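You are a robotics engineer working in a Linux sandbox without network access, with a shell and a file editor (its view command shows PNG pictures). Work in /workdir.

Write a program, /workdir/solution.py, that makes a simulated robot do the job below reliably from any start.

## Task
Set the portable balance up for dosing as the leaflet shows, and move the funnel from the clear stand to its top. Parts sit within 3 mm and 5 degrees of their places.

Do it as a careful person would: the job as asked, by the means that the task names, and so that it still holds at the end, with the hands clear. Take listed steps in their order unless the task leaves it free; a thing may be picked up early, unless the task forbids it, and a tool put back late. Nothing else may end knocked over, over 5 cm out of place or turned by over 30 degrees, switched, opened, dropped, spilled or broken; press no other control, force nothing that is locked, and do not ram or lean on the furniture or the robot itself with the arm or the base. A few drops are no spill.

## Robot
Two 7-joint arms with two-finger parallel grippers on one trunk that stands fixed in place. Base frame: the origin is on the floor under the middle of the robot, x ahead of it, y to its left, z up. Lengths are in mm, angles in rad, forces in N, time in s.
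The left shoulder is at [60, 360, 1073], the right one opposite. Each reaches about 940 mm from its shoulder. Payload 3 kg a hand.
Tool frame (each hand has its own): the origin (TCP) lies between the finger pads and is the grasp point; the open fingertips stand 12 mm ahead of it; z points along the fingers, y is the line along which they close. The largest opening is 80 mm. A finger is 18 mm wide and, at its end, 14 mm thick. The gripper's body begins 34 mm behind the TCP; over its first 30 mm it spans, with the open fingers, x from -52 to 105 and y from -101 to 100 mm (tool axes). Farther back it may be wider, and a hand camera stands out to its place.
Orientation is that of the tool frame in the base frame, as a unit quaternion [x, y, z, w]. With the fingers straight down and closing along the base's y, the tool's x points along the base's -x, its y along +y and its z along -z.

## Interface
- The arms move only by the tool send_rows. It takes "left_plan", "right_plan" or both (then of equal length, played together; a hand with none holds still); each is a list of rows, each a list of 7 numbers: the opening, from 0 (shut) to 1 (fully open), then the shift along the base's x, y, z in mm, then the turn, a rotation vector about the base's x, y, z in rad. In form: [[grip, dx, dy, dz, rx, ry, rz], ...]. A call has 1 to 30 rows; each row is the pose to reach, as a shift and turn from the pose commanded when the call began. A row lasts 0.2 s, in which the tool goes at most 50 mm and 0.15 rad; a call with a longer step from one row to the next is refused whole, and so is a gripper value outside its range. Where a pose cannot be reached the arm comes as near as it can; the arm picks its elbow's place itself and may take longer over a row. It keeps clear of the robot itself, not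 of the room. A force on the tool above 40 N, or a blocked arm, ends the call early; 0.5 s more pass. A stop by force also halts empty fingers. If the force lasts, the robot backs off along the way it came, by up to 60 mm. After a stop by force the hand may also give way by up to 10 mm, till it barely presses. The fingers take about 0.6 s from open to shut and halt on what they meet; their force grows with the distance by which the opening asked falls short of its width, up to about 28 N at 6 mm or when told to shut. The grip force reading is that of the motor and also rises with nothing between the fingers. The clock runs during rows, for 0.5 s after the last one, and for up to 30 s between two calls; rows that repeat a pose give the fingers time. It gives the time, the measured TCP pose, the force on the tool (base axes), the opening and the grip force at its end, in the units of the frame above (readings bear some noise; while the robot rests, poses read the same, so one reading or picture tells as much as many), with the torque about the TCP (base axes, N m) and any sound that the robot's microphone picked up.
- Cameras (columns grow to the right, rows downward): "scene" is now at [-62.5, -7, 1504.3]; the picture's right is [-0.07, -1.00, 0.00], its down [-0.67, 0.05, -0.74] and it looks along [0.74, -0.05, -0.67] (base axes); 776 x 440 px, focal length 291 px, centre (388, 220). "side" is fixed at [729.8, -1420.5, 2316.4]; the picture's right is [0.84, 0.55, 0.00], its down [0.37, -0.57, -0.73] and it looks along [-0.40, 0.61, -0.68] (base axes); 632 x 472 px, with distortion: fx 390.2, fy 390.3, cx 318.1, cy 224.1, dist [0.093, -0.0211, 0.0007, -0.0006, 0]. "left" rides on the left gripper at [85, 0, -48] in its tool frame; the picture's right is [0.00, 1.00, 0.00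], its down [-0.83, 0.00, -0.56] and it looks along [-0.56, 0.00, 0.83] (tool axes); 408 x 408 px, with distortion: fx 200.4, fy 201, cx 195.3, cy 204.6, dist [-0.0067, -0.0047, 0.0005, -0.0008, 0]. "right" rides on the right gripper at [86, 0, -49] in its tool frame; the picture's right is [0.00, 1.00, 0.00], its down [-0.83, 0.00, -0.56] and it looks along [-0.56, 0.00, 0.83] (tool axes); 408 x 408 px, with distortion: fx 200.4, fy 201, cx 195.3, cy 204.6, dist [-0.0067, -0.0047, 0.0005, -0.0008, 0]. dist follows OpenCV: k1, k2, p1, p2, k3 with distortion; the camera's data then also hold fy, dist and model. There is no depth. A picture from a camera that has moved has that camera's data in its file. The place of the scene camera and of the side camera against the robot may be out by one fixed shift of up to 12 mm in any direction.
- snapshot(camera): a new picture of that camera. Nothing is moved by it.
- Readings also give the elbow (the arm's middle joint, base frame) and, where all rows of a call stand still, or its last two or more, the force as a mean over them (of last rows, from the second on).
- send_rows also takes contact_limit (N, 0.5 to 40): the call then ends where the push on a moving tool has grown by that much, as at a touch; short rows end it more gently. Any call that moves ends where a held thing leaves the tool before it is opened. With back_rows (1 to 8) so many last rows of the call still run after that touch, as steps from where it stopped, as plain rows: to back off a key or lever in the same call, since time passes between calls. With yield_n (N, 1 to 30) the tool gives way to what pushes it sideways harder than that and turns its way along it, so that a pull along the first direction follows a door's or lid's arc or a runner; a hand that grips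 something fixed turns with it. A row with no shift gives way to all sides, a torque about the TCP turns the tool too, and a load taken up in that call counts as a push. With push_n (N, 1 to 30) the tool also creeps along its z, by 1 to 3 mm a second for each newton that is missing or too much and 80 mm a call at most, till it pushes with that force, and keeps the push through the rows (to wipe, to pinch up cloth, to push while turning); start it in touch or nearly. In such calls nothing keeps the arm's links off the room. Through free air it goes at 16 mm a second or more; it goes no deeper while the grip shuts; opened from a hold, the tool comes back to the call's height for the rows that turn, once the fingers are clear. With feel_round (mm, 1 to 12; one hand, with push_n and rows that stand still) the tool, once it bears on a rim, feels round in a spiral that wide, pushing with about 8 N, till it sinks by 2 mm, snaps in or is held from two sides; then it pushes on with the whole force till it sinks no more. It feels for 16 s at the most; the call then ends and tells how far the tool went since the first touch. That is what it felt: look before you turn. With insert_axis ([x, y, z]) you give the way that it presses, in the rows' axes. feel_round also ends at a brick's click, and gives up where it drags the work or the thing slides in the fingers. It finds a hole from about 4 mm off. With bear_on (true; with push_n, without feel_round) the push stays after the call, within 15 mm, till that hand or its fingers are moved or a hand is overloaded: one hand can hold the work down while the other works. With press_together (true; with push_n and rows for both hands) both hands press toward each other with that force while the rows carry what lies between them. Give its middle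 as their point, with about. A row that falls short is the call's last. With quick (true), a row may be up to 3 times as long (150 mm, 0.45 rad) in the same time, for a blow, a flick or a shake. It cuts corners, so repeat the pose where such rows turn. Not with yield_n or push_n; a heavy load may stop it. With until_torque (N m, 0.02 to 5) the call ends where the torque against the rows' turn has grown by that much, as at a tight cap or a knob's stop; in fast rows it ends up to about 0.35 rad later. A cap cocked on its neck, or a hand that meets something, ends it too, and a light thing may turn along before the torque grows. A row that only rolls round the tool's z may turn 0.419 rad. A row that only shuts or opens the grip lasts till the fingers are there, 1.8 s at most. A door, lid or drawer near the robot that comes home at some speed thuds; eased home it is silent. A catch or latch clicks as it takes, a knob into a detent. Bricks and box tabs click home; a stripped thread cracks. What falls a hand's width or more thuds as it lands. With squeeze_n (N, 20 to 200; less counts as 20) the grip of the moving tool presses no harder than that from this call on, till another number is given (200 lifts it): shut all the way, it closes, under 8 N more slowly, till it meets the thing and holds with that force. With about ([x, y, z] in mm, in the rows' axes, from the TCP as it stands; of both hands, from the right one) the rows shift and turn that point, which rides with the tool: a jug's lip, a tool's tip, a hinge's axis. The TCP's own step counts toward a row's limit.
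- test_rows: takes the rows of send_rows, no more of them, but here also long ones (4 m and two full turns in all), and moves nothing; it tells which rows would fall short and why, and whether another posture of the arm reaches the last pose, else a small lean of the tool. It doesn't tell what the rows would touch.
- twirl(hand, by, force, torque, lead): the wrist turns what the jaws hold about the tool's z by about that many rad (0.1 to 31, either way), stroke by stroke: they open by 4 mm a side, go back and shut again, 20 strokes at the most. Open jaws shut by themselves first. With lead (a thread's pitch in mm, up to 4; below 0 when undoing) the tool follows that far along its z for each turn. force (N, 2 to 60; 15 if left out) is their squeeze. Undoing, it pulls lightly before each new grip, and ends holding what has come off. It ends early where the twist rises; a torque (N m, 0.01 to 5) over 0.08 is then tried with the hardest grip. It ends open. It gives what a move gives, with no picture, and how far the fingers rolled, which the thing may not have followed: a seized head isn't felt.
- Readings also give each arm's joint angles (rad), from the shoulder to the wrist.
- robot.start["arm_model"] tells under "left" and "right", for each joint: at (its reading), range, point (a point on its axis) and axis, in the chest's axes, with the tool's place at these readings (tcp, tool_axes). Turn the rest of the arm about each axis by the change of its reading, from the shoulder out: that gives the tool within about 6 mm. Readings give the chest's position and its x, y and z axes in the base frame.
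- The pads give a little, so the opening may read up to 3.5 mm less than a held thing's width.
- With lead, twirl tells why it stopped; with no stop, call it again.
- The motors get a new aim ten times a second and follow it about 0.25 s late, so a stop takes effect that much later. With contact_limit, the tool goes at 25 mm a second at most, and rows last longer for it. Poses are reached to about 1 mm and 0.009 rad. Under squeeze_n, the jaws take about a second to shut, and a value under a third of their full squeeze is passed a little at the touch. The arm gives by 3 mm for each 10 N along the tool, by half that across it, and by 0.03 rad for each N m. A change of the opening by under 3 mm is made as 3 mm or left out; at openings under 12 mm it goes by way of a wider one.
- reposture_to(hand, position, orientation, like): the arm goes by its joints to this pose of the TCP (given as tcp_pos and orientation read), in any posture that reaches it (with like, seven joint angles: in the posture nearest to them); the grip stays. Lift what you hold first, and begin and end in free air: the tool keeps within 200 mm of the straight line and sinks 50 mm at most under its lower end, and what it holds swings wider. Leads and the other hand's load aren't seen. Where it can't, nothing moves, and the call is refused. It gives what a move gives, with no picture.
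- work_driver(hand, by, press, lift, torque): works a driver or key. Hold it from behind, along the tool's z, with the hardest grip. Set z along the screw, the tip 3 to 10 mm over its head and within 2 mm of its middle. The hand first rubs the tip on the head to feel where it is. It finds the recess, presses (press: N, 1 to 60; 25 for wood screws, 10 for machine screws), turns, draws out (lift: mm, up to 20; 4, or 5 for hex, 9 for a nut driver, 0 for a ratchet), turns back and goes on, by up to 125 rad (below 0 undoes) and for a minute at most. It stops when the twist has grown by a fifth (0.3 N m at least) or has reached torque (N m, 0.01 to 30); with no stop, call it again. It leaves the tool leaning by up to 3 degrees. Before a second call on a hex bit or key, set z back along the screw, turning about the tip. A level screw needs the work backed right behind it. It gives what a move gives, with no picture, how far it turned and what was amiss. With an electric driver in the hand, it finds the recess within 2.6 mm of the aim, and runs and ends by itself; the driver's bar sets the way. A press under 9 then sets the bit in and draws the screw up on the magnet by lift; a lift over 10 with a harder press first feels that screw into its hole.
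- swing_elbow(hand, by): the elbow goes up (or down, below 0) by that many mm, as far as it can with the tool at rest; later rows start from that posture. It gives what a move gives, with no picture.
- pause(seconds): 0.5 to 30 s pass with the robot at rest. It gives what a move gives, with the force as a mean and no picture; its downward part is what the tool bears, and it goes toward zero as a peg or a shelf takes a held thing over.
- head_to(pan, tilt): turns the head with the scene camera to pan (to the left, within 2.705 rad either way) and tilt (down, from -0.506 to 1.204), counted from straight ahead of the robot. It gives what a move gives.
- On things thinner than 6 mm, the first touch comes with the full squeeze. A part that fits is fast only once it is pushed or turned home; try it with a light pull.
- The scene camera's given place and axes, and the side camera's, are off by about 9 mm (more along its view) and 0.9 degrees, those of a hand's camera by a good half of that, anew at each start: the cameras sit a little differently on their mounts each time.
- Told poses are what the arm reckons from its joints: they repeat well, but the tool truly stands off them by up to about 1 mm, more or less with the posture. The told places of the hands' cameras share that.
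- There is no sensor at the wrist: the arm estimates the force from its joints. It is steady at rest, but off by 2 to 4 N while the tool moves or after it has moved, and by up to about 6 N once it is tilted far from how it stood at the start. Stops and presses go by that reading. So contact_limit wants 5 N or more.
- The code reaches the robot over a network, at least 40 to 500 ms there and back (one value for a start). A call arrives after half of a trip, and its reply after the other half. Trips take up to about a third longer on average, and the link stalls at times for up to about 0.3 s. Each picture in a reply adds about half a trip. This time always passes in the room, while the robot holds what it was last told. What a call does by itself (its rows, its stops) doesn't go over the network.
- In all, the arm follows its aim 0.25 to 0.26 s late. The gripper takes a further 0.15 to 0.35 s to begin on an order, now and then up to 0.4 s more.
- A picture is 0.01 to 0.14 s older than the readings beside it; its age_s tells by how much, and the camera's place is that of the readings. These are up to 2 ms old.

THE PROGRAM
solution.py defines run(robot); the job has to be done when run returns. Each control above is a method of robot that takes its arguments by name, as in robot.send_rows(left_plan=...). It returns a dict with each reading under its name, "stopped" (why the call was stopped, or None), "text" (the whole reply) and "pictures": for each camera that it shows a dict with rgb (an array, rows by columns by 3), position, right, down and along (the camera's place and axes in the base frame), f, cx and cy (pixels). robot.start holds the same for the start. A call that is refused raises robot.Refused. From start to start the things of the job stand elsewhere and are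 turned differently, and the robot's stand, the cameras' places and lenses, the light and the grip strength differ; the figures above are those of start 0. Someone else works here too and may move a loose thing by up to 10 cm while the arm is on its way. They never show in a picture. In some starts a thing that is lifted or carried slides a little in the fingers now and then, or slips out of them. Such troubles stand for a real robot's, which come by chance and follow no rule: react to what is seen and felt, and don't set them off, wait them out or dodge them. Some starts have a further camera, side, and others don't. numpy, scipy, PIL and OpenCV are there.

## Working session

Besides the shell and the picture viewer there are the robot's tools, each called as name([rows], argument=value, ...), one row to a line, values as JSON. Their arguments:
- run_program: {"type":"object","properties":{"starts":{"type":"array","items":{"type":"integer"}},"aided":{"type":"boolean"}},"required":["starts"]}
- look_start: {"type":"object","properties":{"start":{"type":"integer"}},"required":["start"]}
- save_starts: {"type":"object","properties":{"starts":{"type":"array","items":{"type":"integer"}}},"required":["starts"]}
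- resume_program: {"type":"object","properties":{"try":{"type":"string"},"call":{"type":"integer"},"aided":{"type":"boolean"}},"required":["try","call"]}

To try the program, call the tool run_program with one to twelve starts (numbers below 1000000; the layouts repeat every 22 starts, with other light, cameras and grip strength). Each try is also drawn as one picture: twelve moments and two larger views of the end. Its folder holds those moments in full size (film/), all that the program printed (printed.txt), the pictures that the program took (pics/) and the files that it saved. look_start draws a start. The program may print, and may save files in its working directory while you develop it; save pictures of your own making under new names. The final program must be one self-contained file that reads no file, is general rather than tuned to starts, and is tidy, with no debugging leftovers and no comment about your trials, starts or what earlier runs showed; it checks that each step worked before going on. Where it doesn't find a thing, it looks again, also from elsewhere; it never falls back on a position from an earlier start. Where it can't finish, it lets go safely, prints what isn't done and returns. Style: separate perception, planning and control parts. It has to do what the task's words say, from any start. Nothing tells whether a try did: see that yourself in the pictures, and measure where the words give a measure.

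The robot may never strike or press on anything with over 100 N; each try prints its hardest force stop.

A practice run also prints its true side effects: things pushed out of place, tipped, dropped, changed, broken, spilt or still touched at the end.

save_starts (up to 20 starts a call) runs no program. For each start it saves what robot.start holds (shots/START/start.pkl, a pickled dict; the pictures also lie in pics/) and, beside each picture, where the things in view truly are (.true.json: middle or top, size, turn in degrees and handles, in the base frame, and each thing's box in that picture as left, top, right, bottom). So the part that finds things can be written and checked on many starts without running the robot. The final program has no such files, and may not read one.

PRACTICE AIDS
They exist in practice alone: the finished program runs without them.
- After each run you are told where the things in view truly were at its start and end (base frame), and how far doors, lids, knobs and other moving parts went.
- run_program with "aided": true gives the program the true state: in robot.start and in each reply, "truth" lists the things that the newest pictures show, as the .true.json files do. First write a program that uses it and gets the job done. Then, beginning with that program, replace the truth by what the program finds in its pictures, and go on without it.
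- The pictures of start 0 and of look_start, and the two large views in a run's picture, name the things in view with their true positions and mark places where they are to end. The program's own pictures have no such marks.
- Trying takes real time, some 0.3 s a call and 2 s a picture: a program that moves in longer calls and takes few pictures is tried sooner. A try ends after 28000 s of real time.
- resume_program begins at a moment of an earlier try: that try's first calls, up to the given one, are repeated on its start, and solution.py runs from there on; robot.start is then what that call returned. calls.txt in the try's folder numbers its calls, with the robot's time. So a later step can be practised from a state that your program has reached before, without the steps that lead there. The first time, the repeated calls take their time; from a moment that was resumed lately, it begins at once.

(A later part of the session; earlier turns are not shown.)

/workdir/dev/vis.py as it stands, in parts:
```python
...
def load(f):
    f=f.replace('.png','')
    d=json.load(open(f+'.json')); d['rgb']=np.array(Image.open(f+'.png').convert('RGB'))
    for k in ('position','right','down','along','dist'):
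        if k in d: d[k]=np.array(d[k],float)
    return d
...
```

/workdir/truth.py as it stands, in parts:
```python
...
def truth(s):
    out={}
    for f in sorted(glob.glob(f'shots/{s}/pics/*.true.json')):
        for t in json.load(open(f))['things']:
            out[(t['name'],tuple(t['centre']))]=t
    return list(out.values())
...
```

```bash
cd /workdir && cat src/a_geometry.py src/b_shapes_core.py src/d_perception_core.py
```

```text
"""Sets a portable balance up for dosing, in the order of its leaflet.

The pan goes on the spindle, the vial into the pan, the four panes between the posts, the lid on
the posts, the black cup into the lid's collar and the funnel into the cup.

The file has five parts: geometry, the shapes of the things, perception, planning and control,
followed by the job itself. Lengths are in mm, angles in degrees and forces in N. A pose is a 4 x 4
matrix in the robot's base frame.
"""
import itertools
from dataclasses import dataclass

import cv2
import numpy as np
from scipy.ndimage import gaussian_filter1d, maximum_filter
from scipy.spatial import ConvexHull
from scipy.spatial.transform import Rotation

# ======================================================================================
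# Geometry
# ======================================================================================

X, Y, Z = np.eye(3)


def unit(v):
    v = np.asarray(v, float)
    return v / np.maximum(np.linalg.norm(v, axis=-1, keepdims=True), 1e-12)


def turn(axis, degrees):
    return Rotation.from_rotvec(np.radians(degrees) * unit(axis)).as_matrix()


def rotvec(rotation):
    return Rotation.from_matrix(rotation).as_rotvec()


def frame(position=(0, 0, 0), rotation=np.eye(3)):
    pose = np.eye(4)
    pose[:3, :3], pose[:3, 3] = rotation, position
    return pose


def upright(position, yaw=0.0):
    return frame(position, turn(Z, yaw))


def inverse(pose):
    return frame(-pose[:3, :3].T @ pose[:3, 3], pose[:3, :3].T)


def apply(pose, points):
    return np.asarray(points, float) @ pose[:3, :3].T + pose[:3, 3]


def shifted(pose, by):
    return frame(pose[:3, 3] + by, pose[:3, :3])


def raised(pose, by):
    return shifted(pose, by * Z)


def nudged(pose, twist):
    """The pose shifted by twist[:3] and turned about its origin by twist[3:] (rad), in its own axes."""
    return pose @ frame(twist[:3], Rotation.from_rotvec(twist[3:]).as_matrix())


def twist_between(pose, other):
    step = inverse(pose) @ other
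    return np.r_[step[:3, 3], rotvec(step[:3, :3])]


def yaw_of(pose):
    return np.degrees(np.arctan2(pose[1, 0], pose[0, 0]))


def lean_of(pose):
    return np.degrees(np.arccos(np.clip(pose[2, 2], -1, 1)))


def wrap(degrees, period=360.0):
    return (degrees + period / 2) % period - period / 2


def distance(pose, other):
    return np.linalg.norm(pose[:3, 3] - other[:3, 3])


class Solid:
    """A convex body, given by its corners."""

    def __init__(self, corners):
        self.corners = np.asarray(corners, float)
        self.hull = ConvexHull(self.corners)
        planes = np.unique(self.hull.equations.round(4), axis=0)
        self.normals, self.offsets = planes[:, :3], planes[:, 3]
        self.centre = (self.corners.min(0) + self.corners.max(0)) / 2
        self.radius = np.linalg.norm(self.corners - self.centre, axis=1).max()

    def gap(self, points):
        """A lower bound of each point's distance from the body; below zero inside it."""
        return (points @ self.normals.T + self.offsets).max(axis=1)

    def cuts(self, starts, ends, grown=0.0):
        """Whether each line from start to end passes through the body, grown on all sides."""
        a = starts @ self.normals.T + self.offsets - grown
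        b = ends @ self.normals.T + self.offsets - grown
        crossing = a / np.where(a == b, 1e-12, a - b)
        enter = np.where((a > 0) & (b <= 0), crossing, 0).max(axis=1)
        leave = np.where((a <= 0) & (b > 0), crossing, 1).min(axis=1)
        return (enter < leave) & ~((a > 0) & (b > 0)).any(axis=1)

    def skin(self, spacing):
        """Points all over the surface, about that far apart."""
        points = []
        for a, b, c in self.corners[self.hull.simplices]:
            n = int(2 * max(map(np.linalg.norm, (a - b, b - c, c - a))) / spacing) + 1
            i, j = np.nonzero(np.add.outer(np.arange(n + 1), np.arange(n + 1)) <= n)
            points.append(a + np.outer(i / n, b - a) + np.outer(j / n, c - a))
        points = np.vstack([self.corners] + points)
        _, first = np.unique(np.floor(points / spacing), axis=0, return_index=True)
        return points[first]


def box(xs, ys, zs):
    return Solid(list(itertools.product(xs, ys, zs)))


def drum(*profile):
    """A convex solid of revolution about z; the profile lists (radius, height)."""
    angles = np.linspace(0, 2 * np.pi, 16, endpoint=False)
    return Solid([(r * np.cos(a), r * np.sin(a), z) for r, z in profile for a in angles])


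# ======================================================================================
# Shapes
# ======================================================================================

# What sets an edge off in a picture: any change, or the thing's being darker, lighter,
# greener or redder than what lies beside it.
ANY, DARK, LIGHT, GREEN, RED = range(5)

EDGE = np.dtype([("point", float, 3), ("tangent", float, 3), ("outward", float, 3),
                 ("faces", float, (2, 3)), ("cue", int), ("width", float), ("outline", bool)])
EDGE_SPACING = 3.0


def edge_points(points, tangent, outward, faces, cue, width, outline):
    edges = np.zeros(len(points), EDGE)
    edges["point"], edges["tangent"], edges["outward"] = points, unit(tangent), unit(outward)
    edges["faces"][:, 0], edges["faces"][:, 1] = faces
    edges["cue"], edges["width"], edges["outline"] = cue, width, outline
    return edges


def along(a, b):
    a, b = np.asarray(a, float), np.asarray(b, float)
    n = max(1, round(np.linalg.norm(b - a) / EDGE_SPACING))
    return a + np.outer((np.arange(n) + 0.5) / n, b - a), b - a


def corner(a, b, face, other_face, cue):
    """A straight edge between two faces, which counts where it is part of the outline."""
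    return edge_points(*along(a, b), np.add(face, other_face), (face, other_face), cue, 0, True)


def border(a, b, face, outward, cue):
    """The straight border of a patch on a face."""
    return edge_points(*along(a, b), outward, (face, face), cue, 0, False)


def stripe(a, b, face, width, cue):
    """A narrow straight line on a face, or in free air if the face is zero."""
    return edge_points(*along(a, b), Z, (face, face), cue, width, False)


def ring(radius, height, face, cue, width=0.0, outline=False, inward=False):
    """A circle about z on a level face (1 up, -1 down, 0 in glass)."""
    angles = np.linspace(0, 2 * np.pi, round(2 * np.pi * radius / 2.0), endpoint=False)
    radial = np.c_[np.cos(angles), np.sin(angles), 0 * angles]
    outward = radial + face * Z if outline else -radial if inward else radial
    return edge_points(radius * radial + height * Z, np.cross(Z, radial), outward,
                       (face * Z, radial if outline else face * Z), cue, width, outline)


def wall_outline(low, high, cue, eye):
    """The two lines along which the eye grazes a round wall between two (radius, height) points."""
    (r0, z0), (r1, z1) = low, high
    grazing = (r0 + (eye[2] - z0) * (r1 - r0) / (z1 - z0)) / max(np.hypot(eye[0], eye[1]), 1e-6)
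    if abs(grazing) > 0.97:
        return []
    lines = []
    for sign in (1, -1):
        angle = np.arctan2(eye[1], eye[0]) + sign * np.arccos(grazing)
        radial = np.array([np.cos(angle), np.sin(angle), 0])
        lines.append(border(r0 * radial + z0 * Z, r1 * radial + z1 * Z, 0 * Z, radial, cue))
    return lines


class Shape:
    """A thing's edges for the eye and its solids for sight lines and clearances, in its own frame."""

    def __init__(self, name, solids, edges=(), walls=(), opaque=True, is_round=False):
        self.name, self.solids, self.walls = name, solids, walls
        self.edges = np.concatenate(edges) if edges else np.zeros(0, EDGE)
        self.opaque, self.is_round = opaque, is_round
        self.corners = np.vstack([solid.corners for solid in solids])

    def edges_seen_from(self, eye):
        edges = np.concatenate([self.edges] + [line for wall in self.walls
                                               for line in wall_outline(*wall, eye)])
        sight = unit(eye - edges["point"])
        facing = np.einsum("nfk,nk->nf", edges["faces"], sight)
        in_air = ~edges["faces"].any(axis=(1, 2))
        on_outline = (facing.max(axis=1) > 0) & (facing.min(axis=1) < 0)
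        edges = edges[np.where(edges["outline"], on_outline, in_air | (facing[:, 0] > 0.2))]
        if self.opaque and len(edges):
            sight = unit(eye - edges["point"])
            starts = edges["point"] + 1.0 * sight
            behind = edges["point"] + 1.5 * edges["outward"] - 2.0 * sight
            hidden = np.zeros(len(edges), bool)
            for solid in self.solids:
                hidden |= solid.cuts(starts, eye[None], -0.4)
                if self.is_round:
                    hidden |= edges["outline"] & solid.cuts(behind, behind - 100 * sight)
            edges = edges[~hidden]
        return edges


# ======================================================================================
# Perception
# ======================================================================================

@dataclass(eq=False)
class Thing:
    shape: Shape
    pose: np.ndarray

    @property
    def position(self):
        return self.pose[:3, 3]

    def hides(self, points, eye, grown):
        local = inverse(self.pose)
        points, eye = apply(local, points), apply(local, eye[None])
        hidden = np.zeros(len(points), bool)
        for solid in self.shape.solids:
            hidden |= solid.cuts(points, eye, grown)
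        return hidden


class View:
    """A picture, the camera that took it and what stood in its way."""

    def __init__(self, camera, picture, mount, blockers=()):
        self.camera, self.blockers = camera, list(blockers)
        axes = np.array([picture[k] for k in ("right", "down", "along")], float).T
        self.told = frame(picture["position"], Rotation.from_matrix(axes).as_matrix())
        self.pose = self.told @ mount
        self.focal = np.array([picture["f"], picture.get("fy", picture["f"])], float)
        self.middle = np.array([picture["cx"], picture["cy"]], float)
        self.lens = np.array(picture.get("dist", np.zeros(5)), float)
        rgb = np.asarray(picture["rgb"], np.float32)[..., :3]
        self.size = np.array(rgb.shape[1::-1])
        self.rgb = rgb / self.white_point(rgb)

    @staticmethod
    def white_point(rgb):
        """The colour of the bright, plain surfaces that fill most of a picture."""
        pixels = rgb[::3, ::3].reshape(-1, 3)
        brightness = pixels.sum(axis=1)
        low, high = np.percentile(brightness, (50, 90))
        return np.median(pixels[(brightness >= low) & (brightness <= high)], axis=0).clip(20)

    @property
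    def eye(self):
        return self.pose[:3, 3]

    def project(self, points):
        """Pixels of points in the base frame, and their depths."""
        local = (points - self.eye) @ self.pose[:3, :3]
        depth = local[..., 2]
        x, y = np.moveaxis((local[..., :2] / np.maximum(depth, 1.0)[..., None]).clip(-2, 2), -1, 0)
        k1, k2, p1, p2, k3 = self.lens
        r2 = x * x + y * y
        radial = 1 + r2 * (k1 + r2 * (k2 + r2 * k3))
        flat = np.stack([x * radial + 2 * p1 * x * y + p2 * (r2 + 2 * x * x),
                         y * radial + 2 * p2 * x * y + p1 * (r2 + 2 * y * y)], axis=-1)
        return flat * self.focal + self.middle, depth

    def shows(self, pixels, depth, margin=3):
        return (depth > 20) & (pixels > margin).all(-1) & (pixels < self.size - 1 - margin).all(-1)

    def clear(self, points, others=()):
        """Whether each point is in the picture with nothing opaque before it."""
        seen = self.shows(*self.project(points))
        for things, grown in ((self.blockers, 2.5), (others, -0.5)):
            for thing in things:
                if thing.shape.opaque and seen.any():
                    seen[seen] = ~thing.hides(points[seen], self.eye, grown)
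        return seen

    def edges_of(self, thing, others=()):
        """The thing's edges that this view should show, in the base frame."""
        edges = thing.shape.edges_seen_from(apply(inverse(thing.pose), self.eye))
        edges["point"] = apply(thing.pose, edges["point"])
        for key in ("tangent", "outward"):
            edges[key] = edges[key] @ thing.pose[:3, :3].T
        return edges[self.clear(edges["point"], [o for o in others if o is not thing])]

    def across(self, edges):
        """For each edge point: its pixel, the outward normal in the picture, how far the pixel moves
        along that normal for a step of the point, and the pixels for each mm along the edge."""
        pixels, _ = self.project(edges["point"])
        slope = (self.project(edges["point"][:, None] + 0.01 * np.eye(3))[0] - pixels[:, None]) / 0.01
        tangent = np.einsum("nk,nkc->nc", edges["tangent"], slope)
        normal = unit(tangent[:, ::-1] * (1, -1))
        gradient = np.einsum("nkc,nc->nk", slope, normal)
        sign = np.where((gradient * edges["outward"]).sum(axis=1) < 0, -1, 1)[:, None]
        return pixels, normal * sign, gradient * sign, np.linalg.norm(tangent, axis=1)

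    def sample(self, pixels):
        pixels = pixels.astype(np.float32)
        return cv2.remap(self.rgb, pixels[..., 0], pixels[..., 1], cv2.INTER_LINEAR,
                         borderMode=cv2.BORDER_REPLICATE)


# For each cue, the mix of red, green and blue that is high on the thing's side of an edge.
CUE_MIX = np.array([[0, 0, 0], [-1 / 3] * 3, [1 / 3] * 3, [-1.2, 1.2, 0], [1, -1, 0]])
PROFILE_STEP = 0.5
FAINTEST_EDGE = 0.007


def edge_responses(view, edges, pixels, normals, scale, reach):
    """How well the picture matches each edge point at offsets along its normal, up to reach pixels."""
    half_width = np.maximum(edges["width"] * scale / 2, 1.0) / PROFILE_STEP
    n = int(reach / PROFILE_STEP)
    pad = int(half_width.max()) + 6
    offsets = np.arange(-n - pad, n + pad + 1) * PROFILE_STEP
    line = pixels[:, None] + offsets[:, None] * normals[:, None]
    sideways = (normals[:, ::-1] * (1, -1))[:, None]
    profile = sum(view.sample(line + k * sideways) for k in (-1, 0, 1)) / 3
    slope = gaussian_filter1d(profile, 0.7 / PROFILE_STEP, axis=1, order=1) / PROFILE_STEP
    fall = -np.einsum("nsc,nc->ns", slope, CUE_MIX[edges["cue"]])
    fall = np.where((edges["cue"] == ANY)[:, None], np.sqrt((slope ** 2).mean(axis=2)), fall)
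    index = np.arange(pad, pad + 2 * n + 1)[None]
    half = np.round(half_width).astype(int)[:, None]
    ridge = (np.take_along_axis(fall, index + half, 1) - np.take_along_axis(fall, index - half, 1)) / 2
    return offsets[index[0]], np.where((edges["width"] > 0)[:, None], ridge, fall[:, index[0]])


def match_edges(view, edges, tolerance):
    """Seeks each edge point in the picture, within some tolerance (pixels) of its expected place.

    Gives the offsets found (nan for none), their weights, and the gradients of View.across."""
    pixels, normals, gradient, stretch = view.across(edges)
    offsets, response = edge_responses(view, edges, pixels, normals,
                                       np.linalg.norm(gradient, axis=1), 2 * tolerance + 1.5)
    before, at, after = response[:, :-2], response[:, 1:-1], response[:, 2:]
    peak = (at > before) & (at >= after) & (at > FAINTEST_EDGE)
    merit = np.where(peak, at * np.exp(-0.5 * (offsets[1:-1] / tolerance) ** 2), 0)
    best = (np.arange(len(edges)), merit.argmax(axis=1))
    before, at, after = before[best], at[best], after[best]
    fine = 0.5 * (before - after) / np.minimum(before - 2 * at + after, -1e-9)
    found = np.where(peak[best], offsets[1:-1][best[1]] + PROFILE_STEP * fine, np.nan)
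    firmness = at.clip(1e-6) ** 2 / (at.clip(1e-6) ** 2 + (2.5 * FAINTEST_EDGE) ** 2)
    return found, firmness * np.minimum(stretch, 1.0), gradient
```

```bash
cd /workdir && cat dev/lib0.py dev/metro.py dev/m1.py dev/vis.py truth.py dev/mont.py
```

```text
import numpy as np, cv2, pickle
from scipy.spatial.transform import Rotation as Rot
np.set_printoptions(suppress=True, precision=2, linewidth=200)
DOWN = np.diag([-1.0, 1.0, -1.0])
CAM_P = np.array([85.5, 0, -48.5]); CAM_A = np.array([-0.563, 0, 0.8265])
def rz(a): return Rot.from_euler('z', a, degrees=True).as_matrix()
def ry(a): return Rot.from_euler('y', a, degrees=True).as_matrix()
def rx(a): return Rot.from_euler('x', a, degrees=True).as_matrix()
def tool(az,tilt,roll=0): return rz(az)@ry(-tilt)@rz(roll)@DOWN
def margin(side,p,R):
    v=np.array([60,360 if side=='left' else -360,1073.])-(np.array(p)-207*R[:,2]); a=v@R[:,2]
    return 719.4-np.hypot(a,np.linalg.norm(v-a*R[:,2])-88)
LOG=[]
class Arm:
    def __init__(s, robot, side):
        s.r, s.side = robot, side
        s.take(robot.start); s.grip = 1.0 if robot.start[side+'_grip_width']>78 else 0.0
        s.cp,s.cR=s.p.copy(),s.R.copy()
    def take(s, rep):
        s.rep = rep
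        s.p = np.array(rep[s.side+'_tcp_pos'], float); s.R = Rot.from_quat(rep[s.side+'_orientation']).as_matrix()
        s.f = np.array(rep[s.side+'_ft_force']); s.w = rep[s.side+'_grip_width']
    def go(s, p=None, R=None, grip=None, step=40, astep=0.13, hold=0, **kw):
        p = s.cp if p is None else np.array(p, float); R = s.cR if R is None else R
        if margin(s.side,p,R)<5: print('UNREACHABLE',p,margin(s.side,p,R)); return
        if grip is not None: s.grip = grip
        while True:
            d = p - s.cp; rv = Rot.from_matrix(R @ s.cR.T).as_rotvec()
            n = max(1, int(np.ceil(max(np.linalg.norm(d)/step, np.linalg.norm(rv)/astep))))
            m = min(n, 30-hold)
            rows = [[s.grip, *(d*(i+1)/n), *(rv*(i+1)/n)] for i in range(m)]
            if m == n: rows += [rows[-1]]*hold
            rep = s.r.send_rows(**{s.side+'_plan': [[float(v) for v in r] for r in rows]}, **kw)
            s.take(rep)
            s.cp=s.cp+d*m/n; s.cR=Rot.from_rotvec(rv*m/n).as_matrix()@s.cR
            if rep['stopped'] or np.linalg.norm(s.cp-s.p)>6: s.cp,s.cR=s.p.copy(),s.R.copy(); break
            if m == n: break
        print(s.side, 'go', np.round(p,1), 'err', s.p-p, np.degrees(Rot.from_matrix(s.R@R.T).as_rotvec()), 'f', s.f, 'w', s.w, 'stop', rep['stopped'], 't', rep['time'], 'q',rep[s.side+'_joint angles'],'m %.0f'%margin(s.side,p,R))
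        return rep
    def look(s, target, dist, R):
        cam = np.array(target) - dist * (R @ CAM_A)
        s.go(cam - R @ CAM_P, R)
        return s.snap()
    def snap(s):
        rep=s.r.snapshot(camera=s.side)
        return rep['pictures'][s.side]
"""Offline metrology: joint fit of shape parameters, poses, mounts."""
import sys,glob,json; sys.path.insert(0,'dev')
import vis
exec(open('src/a_geometry.py').read()); exec(open('src/b_shapes_core.py').read()); exec(open('src/d_perception_core.py').read())
np.set_printoptions(precision=2,suppress=True,linewidth=180)
NOMINAL=frame((85.5,0,-48.5),np.array([[0,1,0],[-.8265,0,-.563],[-.563,0,.8265]]).T)
def hand(op=80):
    s=[Solid([(x*a,y,z) for a,z in ((14,-34),(24,-45),(31,-75),(31,-126)) for x in(-1,1) for y in(-102,102)])]
    for k in(-1,1):
        s+=[box((-9.5,9.5),(k*op/2,k*(op/2+14)),(-6,12.5)),Solid([(x,k*(op/2+y),z) for x,y,z in [(a*9.5,b,-6) for a in(-1,1) for b in(6,16)]+[(a*11,b,-34) for a in (-1,1) for b in (9,27)]])]
    return Shape('hand',s)
HAND=hand()
def mkview(f,mounts):
    p=vis.load(f); cam='left' if 'left' in f else 'right'
    v=View(cam,p,mounts[cam]); v.file=f; v.raw=p['rgb']
    v.blockers=[Thing(HAND,v.told@inverse(NOMINAL))]; v.fix=np.eye(4)
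    return v
def overlay(v,things,scale=3,crop=None):
    im=cv2.resize(v.raw,None,fx=scale,fy=scale,interpolation=cv2.INTER_CUBIC)
    for t in things:
        e=v.edges_of(t,things)
        if not len(e): continue
        off,w,g=match_edges(v,e,1.0); px,_=v.project(e['point'])
        for p,o in zip(px,off):
            c=(0,255,0) if abs(o)<0.7 else (255,255,0) if abs(o)<1.5 else (255,0,0)
            cv2.circle(im,tuple(np.round(((p+0.5)*scale-0.5)*8).astype(int)),8,c,-1,cv2.LINE_AA,3)
    return im
def solve(views,mounts,items,tols,fitmount=True,view_slack=(0.5,0.08),verbose=True):
    """items: list of dict(build=fn(params)->Shape, params=dict, free=[names], pose, slack)"""
    import builtins
    for tol in tols:
        things=[Thing(it['build'](it['params']),it['pose']) for it in items]
        idx={}; n=0
        for c in mounts: idx[c]=n; n+=6
        for i,v in enumerate(views): idx[i]=n; n+=6
        for it in items: it['o']=n; n+=6+len(it['free'])
        rowsJ=[];rowsr=[];rowsw=[];tag=[]
        for k,(it,t) in enumerate(zip(items,things)):
            for i,v in enumerate(views):
                if 'only' in it and not it['only'](v): continue
                eye=apply(inverse(t.pose),v.eye)
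                e=v.edges_of(t,things)
                if len(e)<5: continue
                off,w,g=match_edges(v,e,tol); ok=np.isfinite(off)
                J=np.zeros((len(e),n))
                gl=g@t.pose[:3,:3]; pl=apply(inverse(t.pose),e['point'])
                J[:,it['o']:it['o']+6]=np.c_[gl,np.cross(pl,gl)]
                gc=g@v.pose[:3,:3]; pc=apply(inverse(v.pose),e['point'])
                Jc=-np.c_[gc,np.cross(pc,gc)]
                J[:,idx[i]:idx[i]+6]=Jc; J[:,idx[v.camera]:idx[v.camera]+6]=Jc
                def allpts(s): return np.concatenate([s.edges]+[l for wl in s.walls for l in wall_outline(*wl,eye)])['point']
                base=allpts(t.shape)
                from scipy.spatial import cKDTree
                near=cKDTree(base).query(pl)[1]
                if 'alt' not in it or it.get('alt_tol') is not things:
                    it['alt']=[it['build']({**it['params'],nm:it['params'][nm]+1e-4}) for nm in it['free']]; it['alt_tol']=things
                for j,s2 in enumerate(it['alt']):
                    b2=allpts(s2)
                    if len(b2)==len(base): J[:,it['o']+6+j]=(((b2-base)/1e-4)[near]*gl).sum(1)
                rowsJ.append(J[ok].astype(np.float32)); rowsr.append(off[ok]); rowsw.append(w[ok]); tag+=[k]*ok.sum()
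        J=np.vstack(rowsJ); r=np.concatenate(rowsr); w=np.concatenate(rowsw); tag=np.array(tag)
        sig=np.zeros(n); x0=np.zeros(n)
        for c in mounts: sig[idx[c]:idx[c]+6]=[5,5,5,.01,.01,.01] if fitmount else 1e-6; x0[idx[c]:idx[c]+6]=twist_between(mounts[c],np.eye(4)) if fitmount else 0
        for i,v in enumerate(views): sig[idx[i]:idx[i]+6]=[view_slack[0]]*3+[np.radians(view_slack[1])]*3; x0[idx[i]:idx[i]+6]=twist_between(v.fix,np.eye(4))
        for it in items:
            sig[it['o']:it['o']+6]=np.maximum(np.r_[it['slack'][:3],np.radians(it['slack'][3:])],1e-7); sig[it['o']+6:it['o']+6+len(it['free'])]=it.get('psig',2)
        x=np.zeros(n)
        for _ in range(4):
            res=r-J@x; ww=w/(1+(res/(0.6*tol))**2)/1.0
            H=(J.T*ww)@J+np.diag(sig**-2.); x=np.linalg.solve(H,J.T@(ww*r)+x0/sig**2)
        for c in mounts: mounts[c]=nudged(mounts[c],x[idx[c]:idx[c]+6])
        for i,v in enumerate(views): v.fix=nudged(v.fix,x[idx[i]:idx[i]+6]); v.pose=v.told@mounts[v.camera]@v.fix
        for it in items:
            it['pose']=nudged(it['pose'],x[it['o']:it['o']+6])
            for j,nm in enumerate(it['free']): it['params'][nm]+=x[it['o']+6+j]
        if verbose: print('tol',tol,'n',len(r),'med',[round(float(np.median(abs(r[tag==k]))),2) for k in range(len(items))])
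    sd=np.sqrt(np.diag(np.linalg.inv(H)))
    for c in mounts: tw=twist_between(np.eye(4),mounts[c]); print(c,tw[:3],np.degrees(tw[3:]),'sd',sd[idx[c]:idx[c]+3])
    for it in items: print(it['build'].__name__,it['pose'][:3,3],round(yaw_of(it['pose']),2),round(lean_of(it['pose']),2),{k:(round(float(it['params'][k]),2)) for k in it['free']})
    return [Thing(it['build'](it['params']),it['pose']) for it in items]
exec(open('dev/metro.py').read())
import pickle
def balance(p):
    o,i,d,top=p['out'],p['inn'],p['deck'],p['top']
    solids=[box((-76,64),(-76,76),(0,d))]; E=[]
    for sx,sy in itertools.product((-1,1),repeat=2):
        solids.append(box((sx*i,sx*o),(sy*i,sy*o),(d,top)))
        for (x,fx),(y,fy) in itertools.product(((o,1),(i,-1)),repeat=2):
            E.append(corner((sx*x,sy*y,d+2),(sx*x,sy*y,top-3),sx*fx*X,sy*fy*Y,DARK))
        E.append(corner((sx*o,sy*(o-7),top),(sx*o,sy*o,top),sx*X,Z,DARK))
        E.append(corner((sx*(o-7),sy*o,top),(sx*o,sy*o,top),sy*Y,Z,DARK))
        E.append(stripe((sx*p['slot'],sy*i,d+4),(sx*p['slot'],sy*i,top-8),-sy*Y,4,DARK))
        E.append(stripe((sx*i,sy*p['slot'],d+4),(sx*i,sy*p['slot'],top-8),-sx*X,4,DARK))
        for (a,fa) in ((o,1),(i,-1)):
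            E.append(border((sx*a,sy*(i+1),d),(sx*a,sy*(o-1),d),sx*fa*X,sx*fa*X-Z,DARK))
            E.append(border((sx*(i+1),sy*a,d),(sx*(o-1),sy*a,d),sy*fa*Y,sy*fa*Y-Z,DARK))
    t=p['tray']
    for u,v in ((X,Y),(-X,Y),(Y,X),(-Y,X)): E.append(border(t*u-40*v+p['trayz']*Z,t*u+40*v+p['trayz']*Z,Z,u,DARK))
    A=np.array([p['x0'],0,p['z0']]);B=np.array([p['x1'],0,p['z1']]); up=unit(A-B); nrm=np.cross(up,Y)
    yl,yr=p['yl']*Y,p['yr']*Y
    E+=[border(A+yl,A+yr,nrm,up,DARK),border(B+yl,B+yr,nrm,-up,DARK),border(A+yl,B+yl,nrm,Y,DARK),border(A+yr,B+yr,nrm,-Y,DARK)]
    E.append(ring(p['dr'],p['dz'],1,DARK))
    return Shape('balance',solids,E)
if __name__=='__main__':
    mounts={'left':np.eye(4),'right':np.eye(4)}
    fs=[f'runs/004_start0/pics/{n:03d}_left.png' for n in (19,37,41,44,46)]+sorted(glob.glob('runs/008_start0/pics/*left.png'))[-5:]+sorted(glob.glob('runs/005_start0/pics/*right.png'))[1:7]+[f'runs/008_start0/pics/{n:03d}_right.png' for n in (23,27,30,33,35,38,40,42)]
    views=[mkview(f,mounts) for f in fs]
    P=dict(out=64,inn=48.5,deck=46,top=146,slot=57,tray=47,trayz=46,x0=-88,z0=35,x1=-113,z1=22.5,yl=56.5,yr=-14,dr=12,dz=49)
    it=dict(build=balance,params=P,free=[],pose=upright((822,-50,725)),slack=[10,10,1e-5,0,0,1e-5])
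    solve(views,mounts,[it],[8,6,6,4,4,3],view_slack=(0.3,0.05))
    it['free']=[k for k in P]; it['slack']=[10,10,1e-5,0,0,1]
    th=solve(views,mounts,[it],[3,2,2,1.5,1.5,1,1,1])
    print(np.array([twist_between(np.eye(4),v.fix)*[1,1,1,57,57,57] for v in views]).std(0))
    pickle.dump((mounts,P,it['pose']),open('dev/m1.pkl','wb'))
    ims=[overlay(views[i],th,2)[::-1,::-1] for i in (2,6,10,16,19,20)]
    cv2.imwrite('v/a.png',np.vstack([np.hstack(ims[:3]),np.hstack(ims[3:])])[...,::-1][::1,::1])
import json, numpy as np, cv2
from PIL import Image
def load(f):
    f=f.replace('.png','')
    d=json.load(open(f+'.json')); d['rgb']=np.array(Image.open(f+'.png').convert('RGB'))
    for k in ('position','right','down','along','dist'):
        if k in d: d[k]=np.array(d[k],float)
    return d
def K(p): return np.array([[p['f'],0,p['cx']],[0,p.get('fy',p['f']),p['cy']],[0,0,1]])
def proj(p,P):
    P=np.atleast_2d(P).astype(float); R=np.array([p['right'],p['down'],p['along']])
    Q=(P-p['position'])@R.T
    return cv2.projectPoints(Q,np.zeros(3),np.zeros(3),K(p),p.get('dist',np.zeros(5)))[0].reshape(-1,2)
def ray(p,uv):
    n=cv2.undistortPoints(np.array(uv,float).reshape(-1,1,2),K(p),p.get('dist',np.zeros(5))).reshape(-1,2)
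    R=np.array([p['right'],p['down'],p['along']])
    return np.c_[n,np.ones(len(n))]@R
def onz(p,uv,z):
    r=ray(p,uv); return p['position']+r*((z-p['position'][2])/r[:,2])[:,None]
def tri(obs):
    A=np.zeros((3,3)); b=np.zeros(3)
    for p,uv in obs:
        r=ray(p,uv)[0]; r/=np.linalg.norm(r); M=np.eye(3)-np.outer(r,r); A+=M; b+=M@p['position']
    return np.linalg.solve(A,b)
def ortho(p,x0,x1,y0,y1,z,s):
    xs=np.arange(x1,x0,-1/s); ys=np.arange(y1,y0,-1/s)
    X,Y=np.meshgrid(xs,ys,indexing='ij')
    uv=proj(p,np.c_[X.ravel(),Y.ravel(),np.full(X.size,z)]).reshape(X.shape+(2,)).astype(np.float32)
    return cv2.remap(p['rgb'],uv[...,0],uv[...,1],cv2.INTER_CUBIC)
import json,glob,pickle
def truth(s):
    out={}
    for f in sorted(glob.glob(f'shots/{s}/pics/*.true.json')):
        for t in json.load(open(f))['things']:
            out[(t['name'],tuple(t['centre']))]=t
    return list(out.values())
if __name__=='__main__':
    for s in range(22):
        st=pickle.load(open(f'shots/{s}/start.pkl','rb'))
        print('== start',s,list(st['pictures']),st['left_tcp_pos'],st['right_tcp_pos'],st['chest position'],st['head pan, tilt'], st['pictures']['scene']['f'], st['pictures']['left']['f'])
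        for t in sorted(truth(s),key=lambda t:t['name']):
            print('   ',t['name'],t['centre'],t['size'],t['yaw'],t['foot_top_z'], t.get('handles',''))
import sys
from PIL import Image, ImageDraw
def mont(fs,out,cols=3,size=660,rot=True):
    rows=(len(fs)+cols-1)//cols
    W=Image.new('RGB',(size*cols,size*rows))
    for i,f in enumerate(fs):
        im=Image.open(f).convert('RGB')
        if rot and im.size[0]==im.size[1]: im=im.rotate(180)
        im=im.resize((size,int(size*im.size[1]/im.size[0])),Image.BICUBIC)
        ImageDraw.Draw(im).text((4,4),f.split('/')[-1],fill=(255,255,0))
        W.paste(im,((i%cols)*size,(i//cols)*size))
    W.save(out)
if __name__=='__main__':
    mont(sys.argv[4:],sys.argv[1],int(sys.argv[2]),int(sys.argv[3]))
```

View /workdir/start0/pics/000_scene.png

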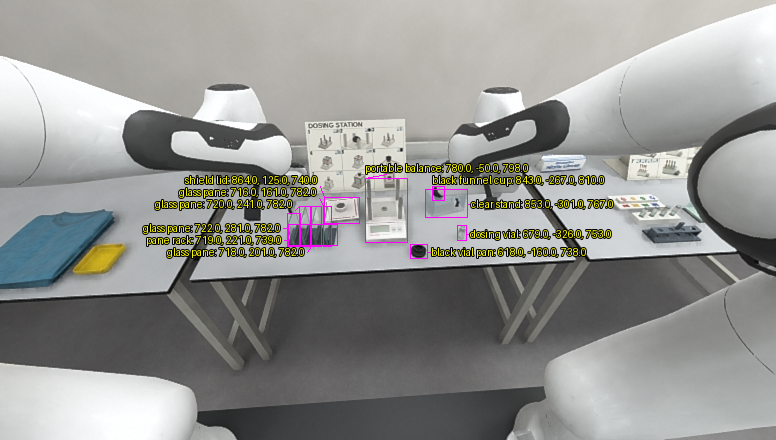

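```bash
cd /workdir && ls runs runs/004_start0/pics runs/005_start0/pics runs/008_start0/pics | grep -v json | tr '\n' ' '; python3 - <<'E'
from truth import truth
for t in truth(0): print(t)
E
ls shots/0/pics; python3 -c "
import json;print(json.load(open('shots/0/pics/000_scene.true.json')).keys())"
```

```text
runs: 003_start0 004_start0 005_start0 006_start0 007_start0 008_start0  runs/004_start0/pics: 000_left.png 000_right.png 000_scene.png 000_side.png 005_left.png 007_left.png 009_left.png 011_left.png 014_left.png 016_left.png 019_left.png 022_left.png 026_left.png 028_left.png 030_left.png 033_left.png 037_left.png 039_left.png 041_left.png 044_left.png 046_left.png 048_left.png 050_left.png 056_right.png 059_right.png 061_right.png 065_right.png 067_right.png 070_right.png 073_right.png 075_right.png 079_right.png 081_scene.png  runs/005_start0/pics: 000_left.png 000_right.png 000_scene.png 000_side.png 007_right.png 009_right.png 012_right.png 014_right.png 016_right.png 018_right.png 021_right.png 023_right.png 025_right.png 031_scene.png 034_right.png  runs/008_start0/pics: 000_left.png 000_right.png 000_scene.png 000_side.png 005_right.png 007_right.png 009_right.png 012_right.png 014_right.png 015_left.png 023_right.png 025_right.png 027_right.png 030_right.png 033_right.png 035_right.png 038_right.png 040_right.png 042_right.png 045_right.png 047_right.png 049_right.png 052_right.png 054_left.png 056_left.png 059_left.png 061_left.png 063_left.png 065_left.png 068_left.png 070_left.png 073_left.png {'name': 'black vial pan', 'centre': [618.0, -160.0, 738.0], 'size': [56.0, 56.0, 26.0], 'yaw': -79.0, 'tilt': 0, 'foot_top_z': [725.0, 751.0], 'box': [438, 298, 450, 310]}
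{'name': 'dosing vial', 'centre': [679.0, -326.0, 753.0], 'size': [25.0, 25.0, 57.0], 'yaw': -109.0, 'tilt': 0, 'foot_top_z': [725.0, 782.0], 'box': [441, 328, 450, 339]}
{'name': 'glass pane', 'centre': [722.0, 281.0, 782.0], 'size': [106.0, 3.0, 98.0], 'yaw': -3.0, 'tilt': 0, 'foot_top_z': [733.0, 831.0], 'box': [483, 239, 509, 260]}
{'name': 'glass pane', 'centre': [720.0, 241.0, 782.0], 'size': [106.0, 3.0, 98.0], 'yaw': -3.0, 'tilt': 0, 'foot_top_z': [733.0, 831.0], 'box': [480, 243, 507, 265]}
{'name': 'glass pane', 'centre': [718.0, 201.0, 782.0], 'size': [106.0, 3.0, 98.0], 'yaw': -3.0, 'tilt': 0, 'foot_top_z': [733.0, 831.0], 'box': [478, 248, 504, 270]}
{'name': 'glass pane', 'centre': [716.0, 161.0, 782.0], 'size': [106.0, 3.0, 98.0], 'yaw': -3.0, 'tilt': 0, 'foot_top_z': [733.0, 831.0], 'box': [474, 252, 502, 275]}
{'name': 'shield lid', 'centre': [864.0, 125.0, 740.0], 'size': [136.0, 136.0, 30.0], 'yaw': -85.0, 'tilt': 0, 'foot_top_z': [725.0, 755.0], 'box': [497, 272, 532, 304]}
{'name': 'black funnel cup', 'centre': [843.0, -267.0, 810.0], 'size': [48.0, 48.0, 42.0], 'yaw': -74.0, 'tilt': 0, 'foot_top_z': [789.0, 831.0], 'box': [485, 328, 499, 341]}
{'name': 'powder funnel', 'centre': [862.0, -334.0, 795.0], 'size': [56.0, 56.0, 92.0], 'yaw': -74.0, 'tilt': 0, 'foot_top_z': [749.0, 841.0], 'box': [486, 340, 502, 360]}
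{'name': 'pane rack', 'centre': [719.0, 221.0, 739.0], 'size': [168.0, 84.0, 28.0], 'yaw': -93.0, 'tilt': 0, 'foot_top_z': [725.0, 753.0], 'box': [475, 251, 502, 277]}
{'name': 'clear stand', 'centre': [853.0, -301.0, 767.0], 'size': [144.0, 76.0, 84.0], 'yaw': -74.0, 'tilt': 0, 'foot_top_z': [725.0, 809.0], 'box': [476, 326, 503, 372]}
{'name': 'portable balance', 'centre': [780.0, -50.0, 798.0], 'size': [152.0, 212.0, 146.0], 'yaw': -90.0, 'tilt': 0, 'foot_top_z': [725.0, 871.0], 'box': [458, 274, 521, 327]}
000_left.json
000_left.png
000_left.true.json
000_right.json
000_right.png
000_right.true.json
000_scene.json
000_scene.png
000_scene.true.json
000_side.json
000_side.png
000_side.true.json
dict_keys(['time_s', 'things'])
```

```bash
cd /workdir && P=runs/004_start0/pics; python3 dev/mont.py v/a.png 3 560 $P/056_right.png $P/059_right.png $P/061_right.png $P/065_right.png $P/067_right.png $P/070_right.png $P/073_right.png $P/075_right.png $P/079_right.png
```

```text
(no output)
```

View /workdir/v/a.png

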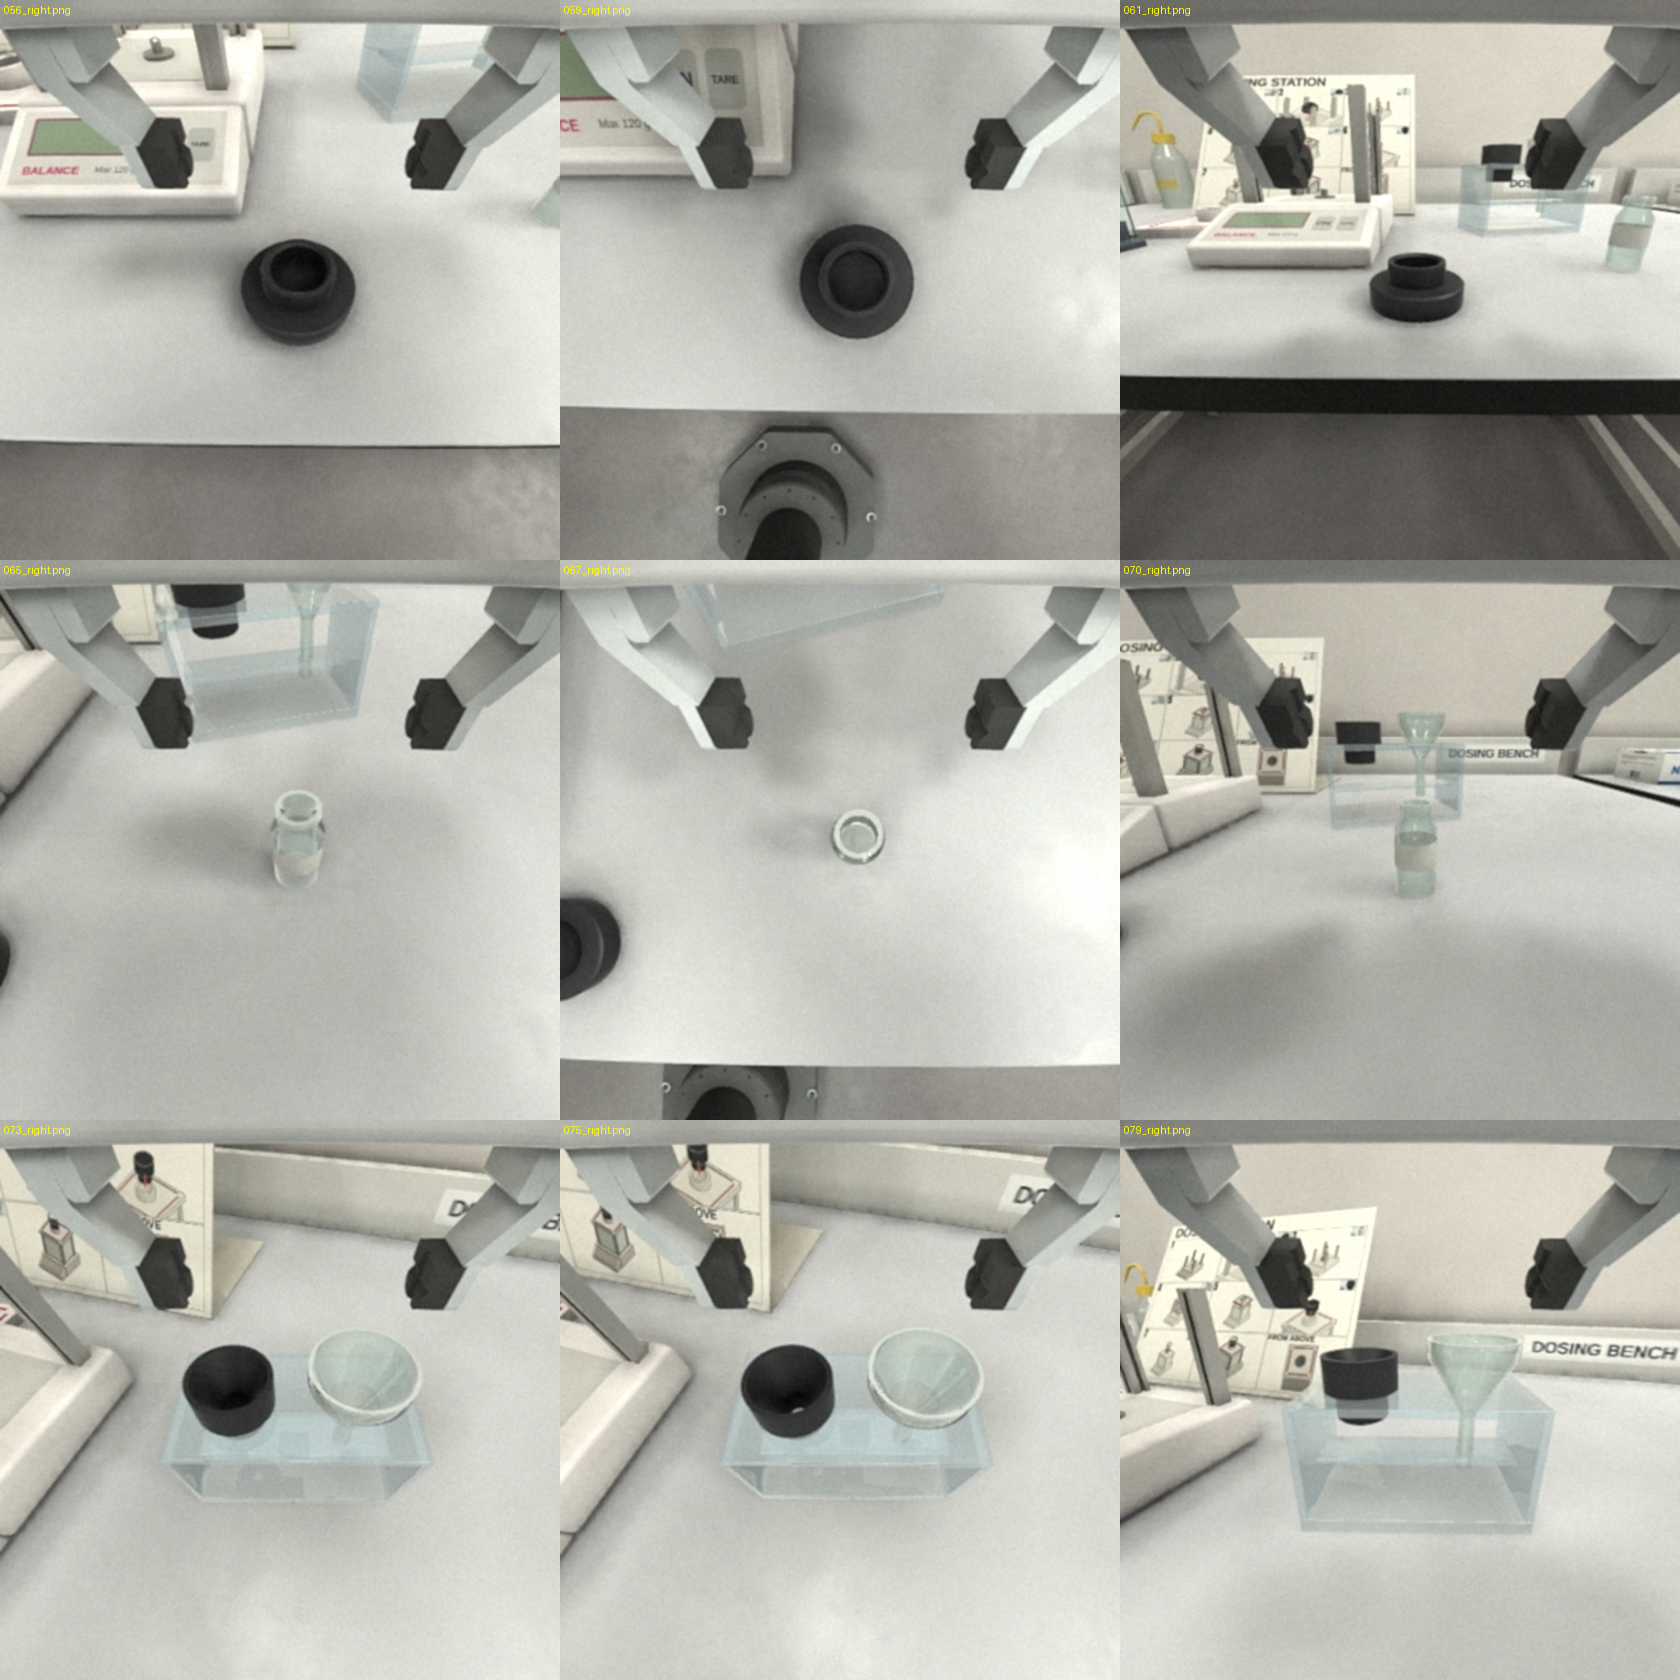

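```bash
cd /workdir && P=runs/004_start0/pics; Q=runs/008_start0/pics; python3 dev/mont.py v/a.png 3 560 $P/019_left.png $P/022_left.png $P/026_left.png $P/030_left.png $P/033_left.png $Q/054_left.png $Q/056_left.png $Q/061_left.png $Q/065_left.png
```

```text
(no output)
```

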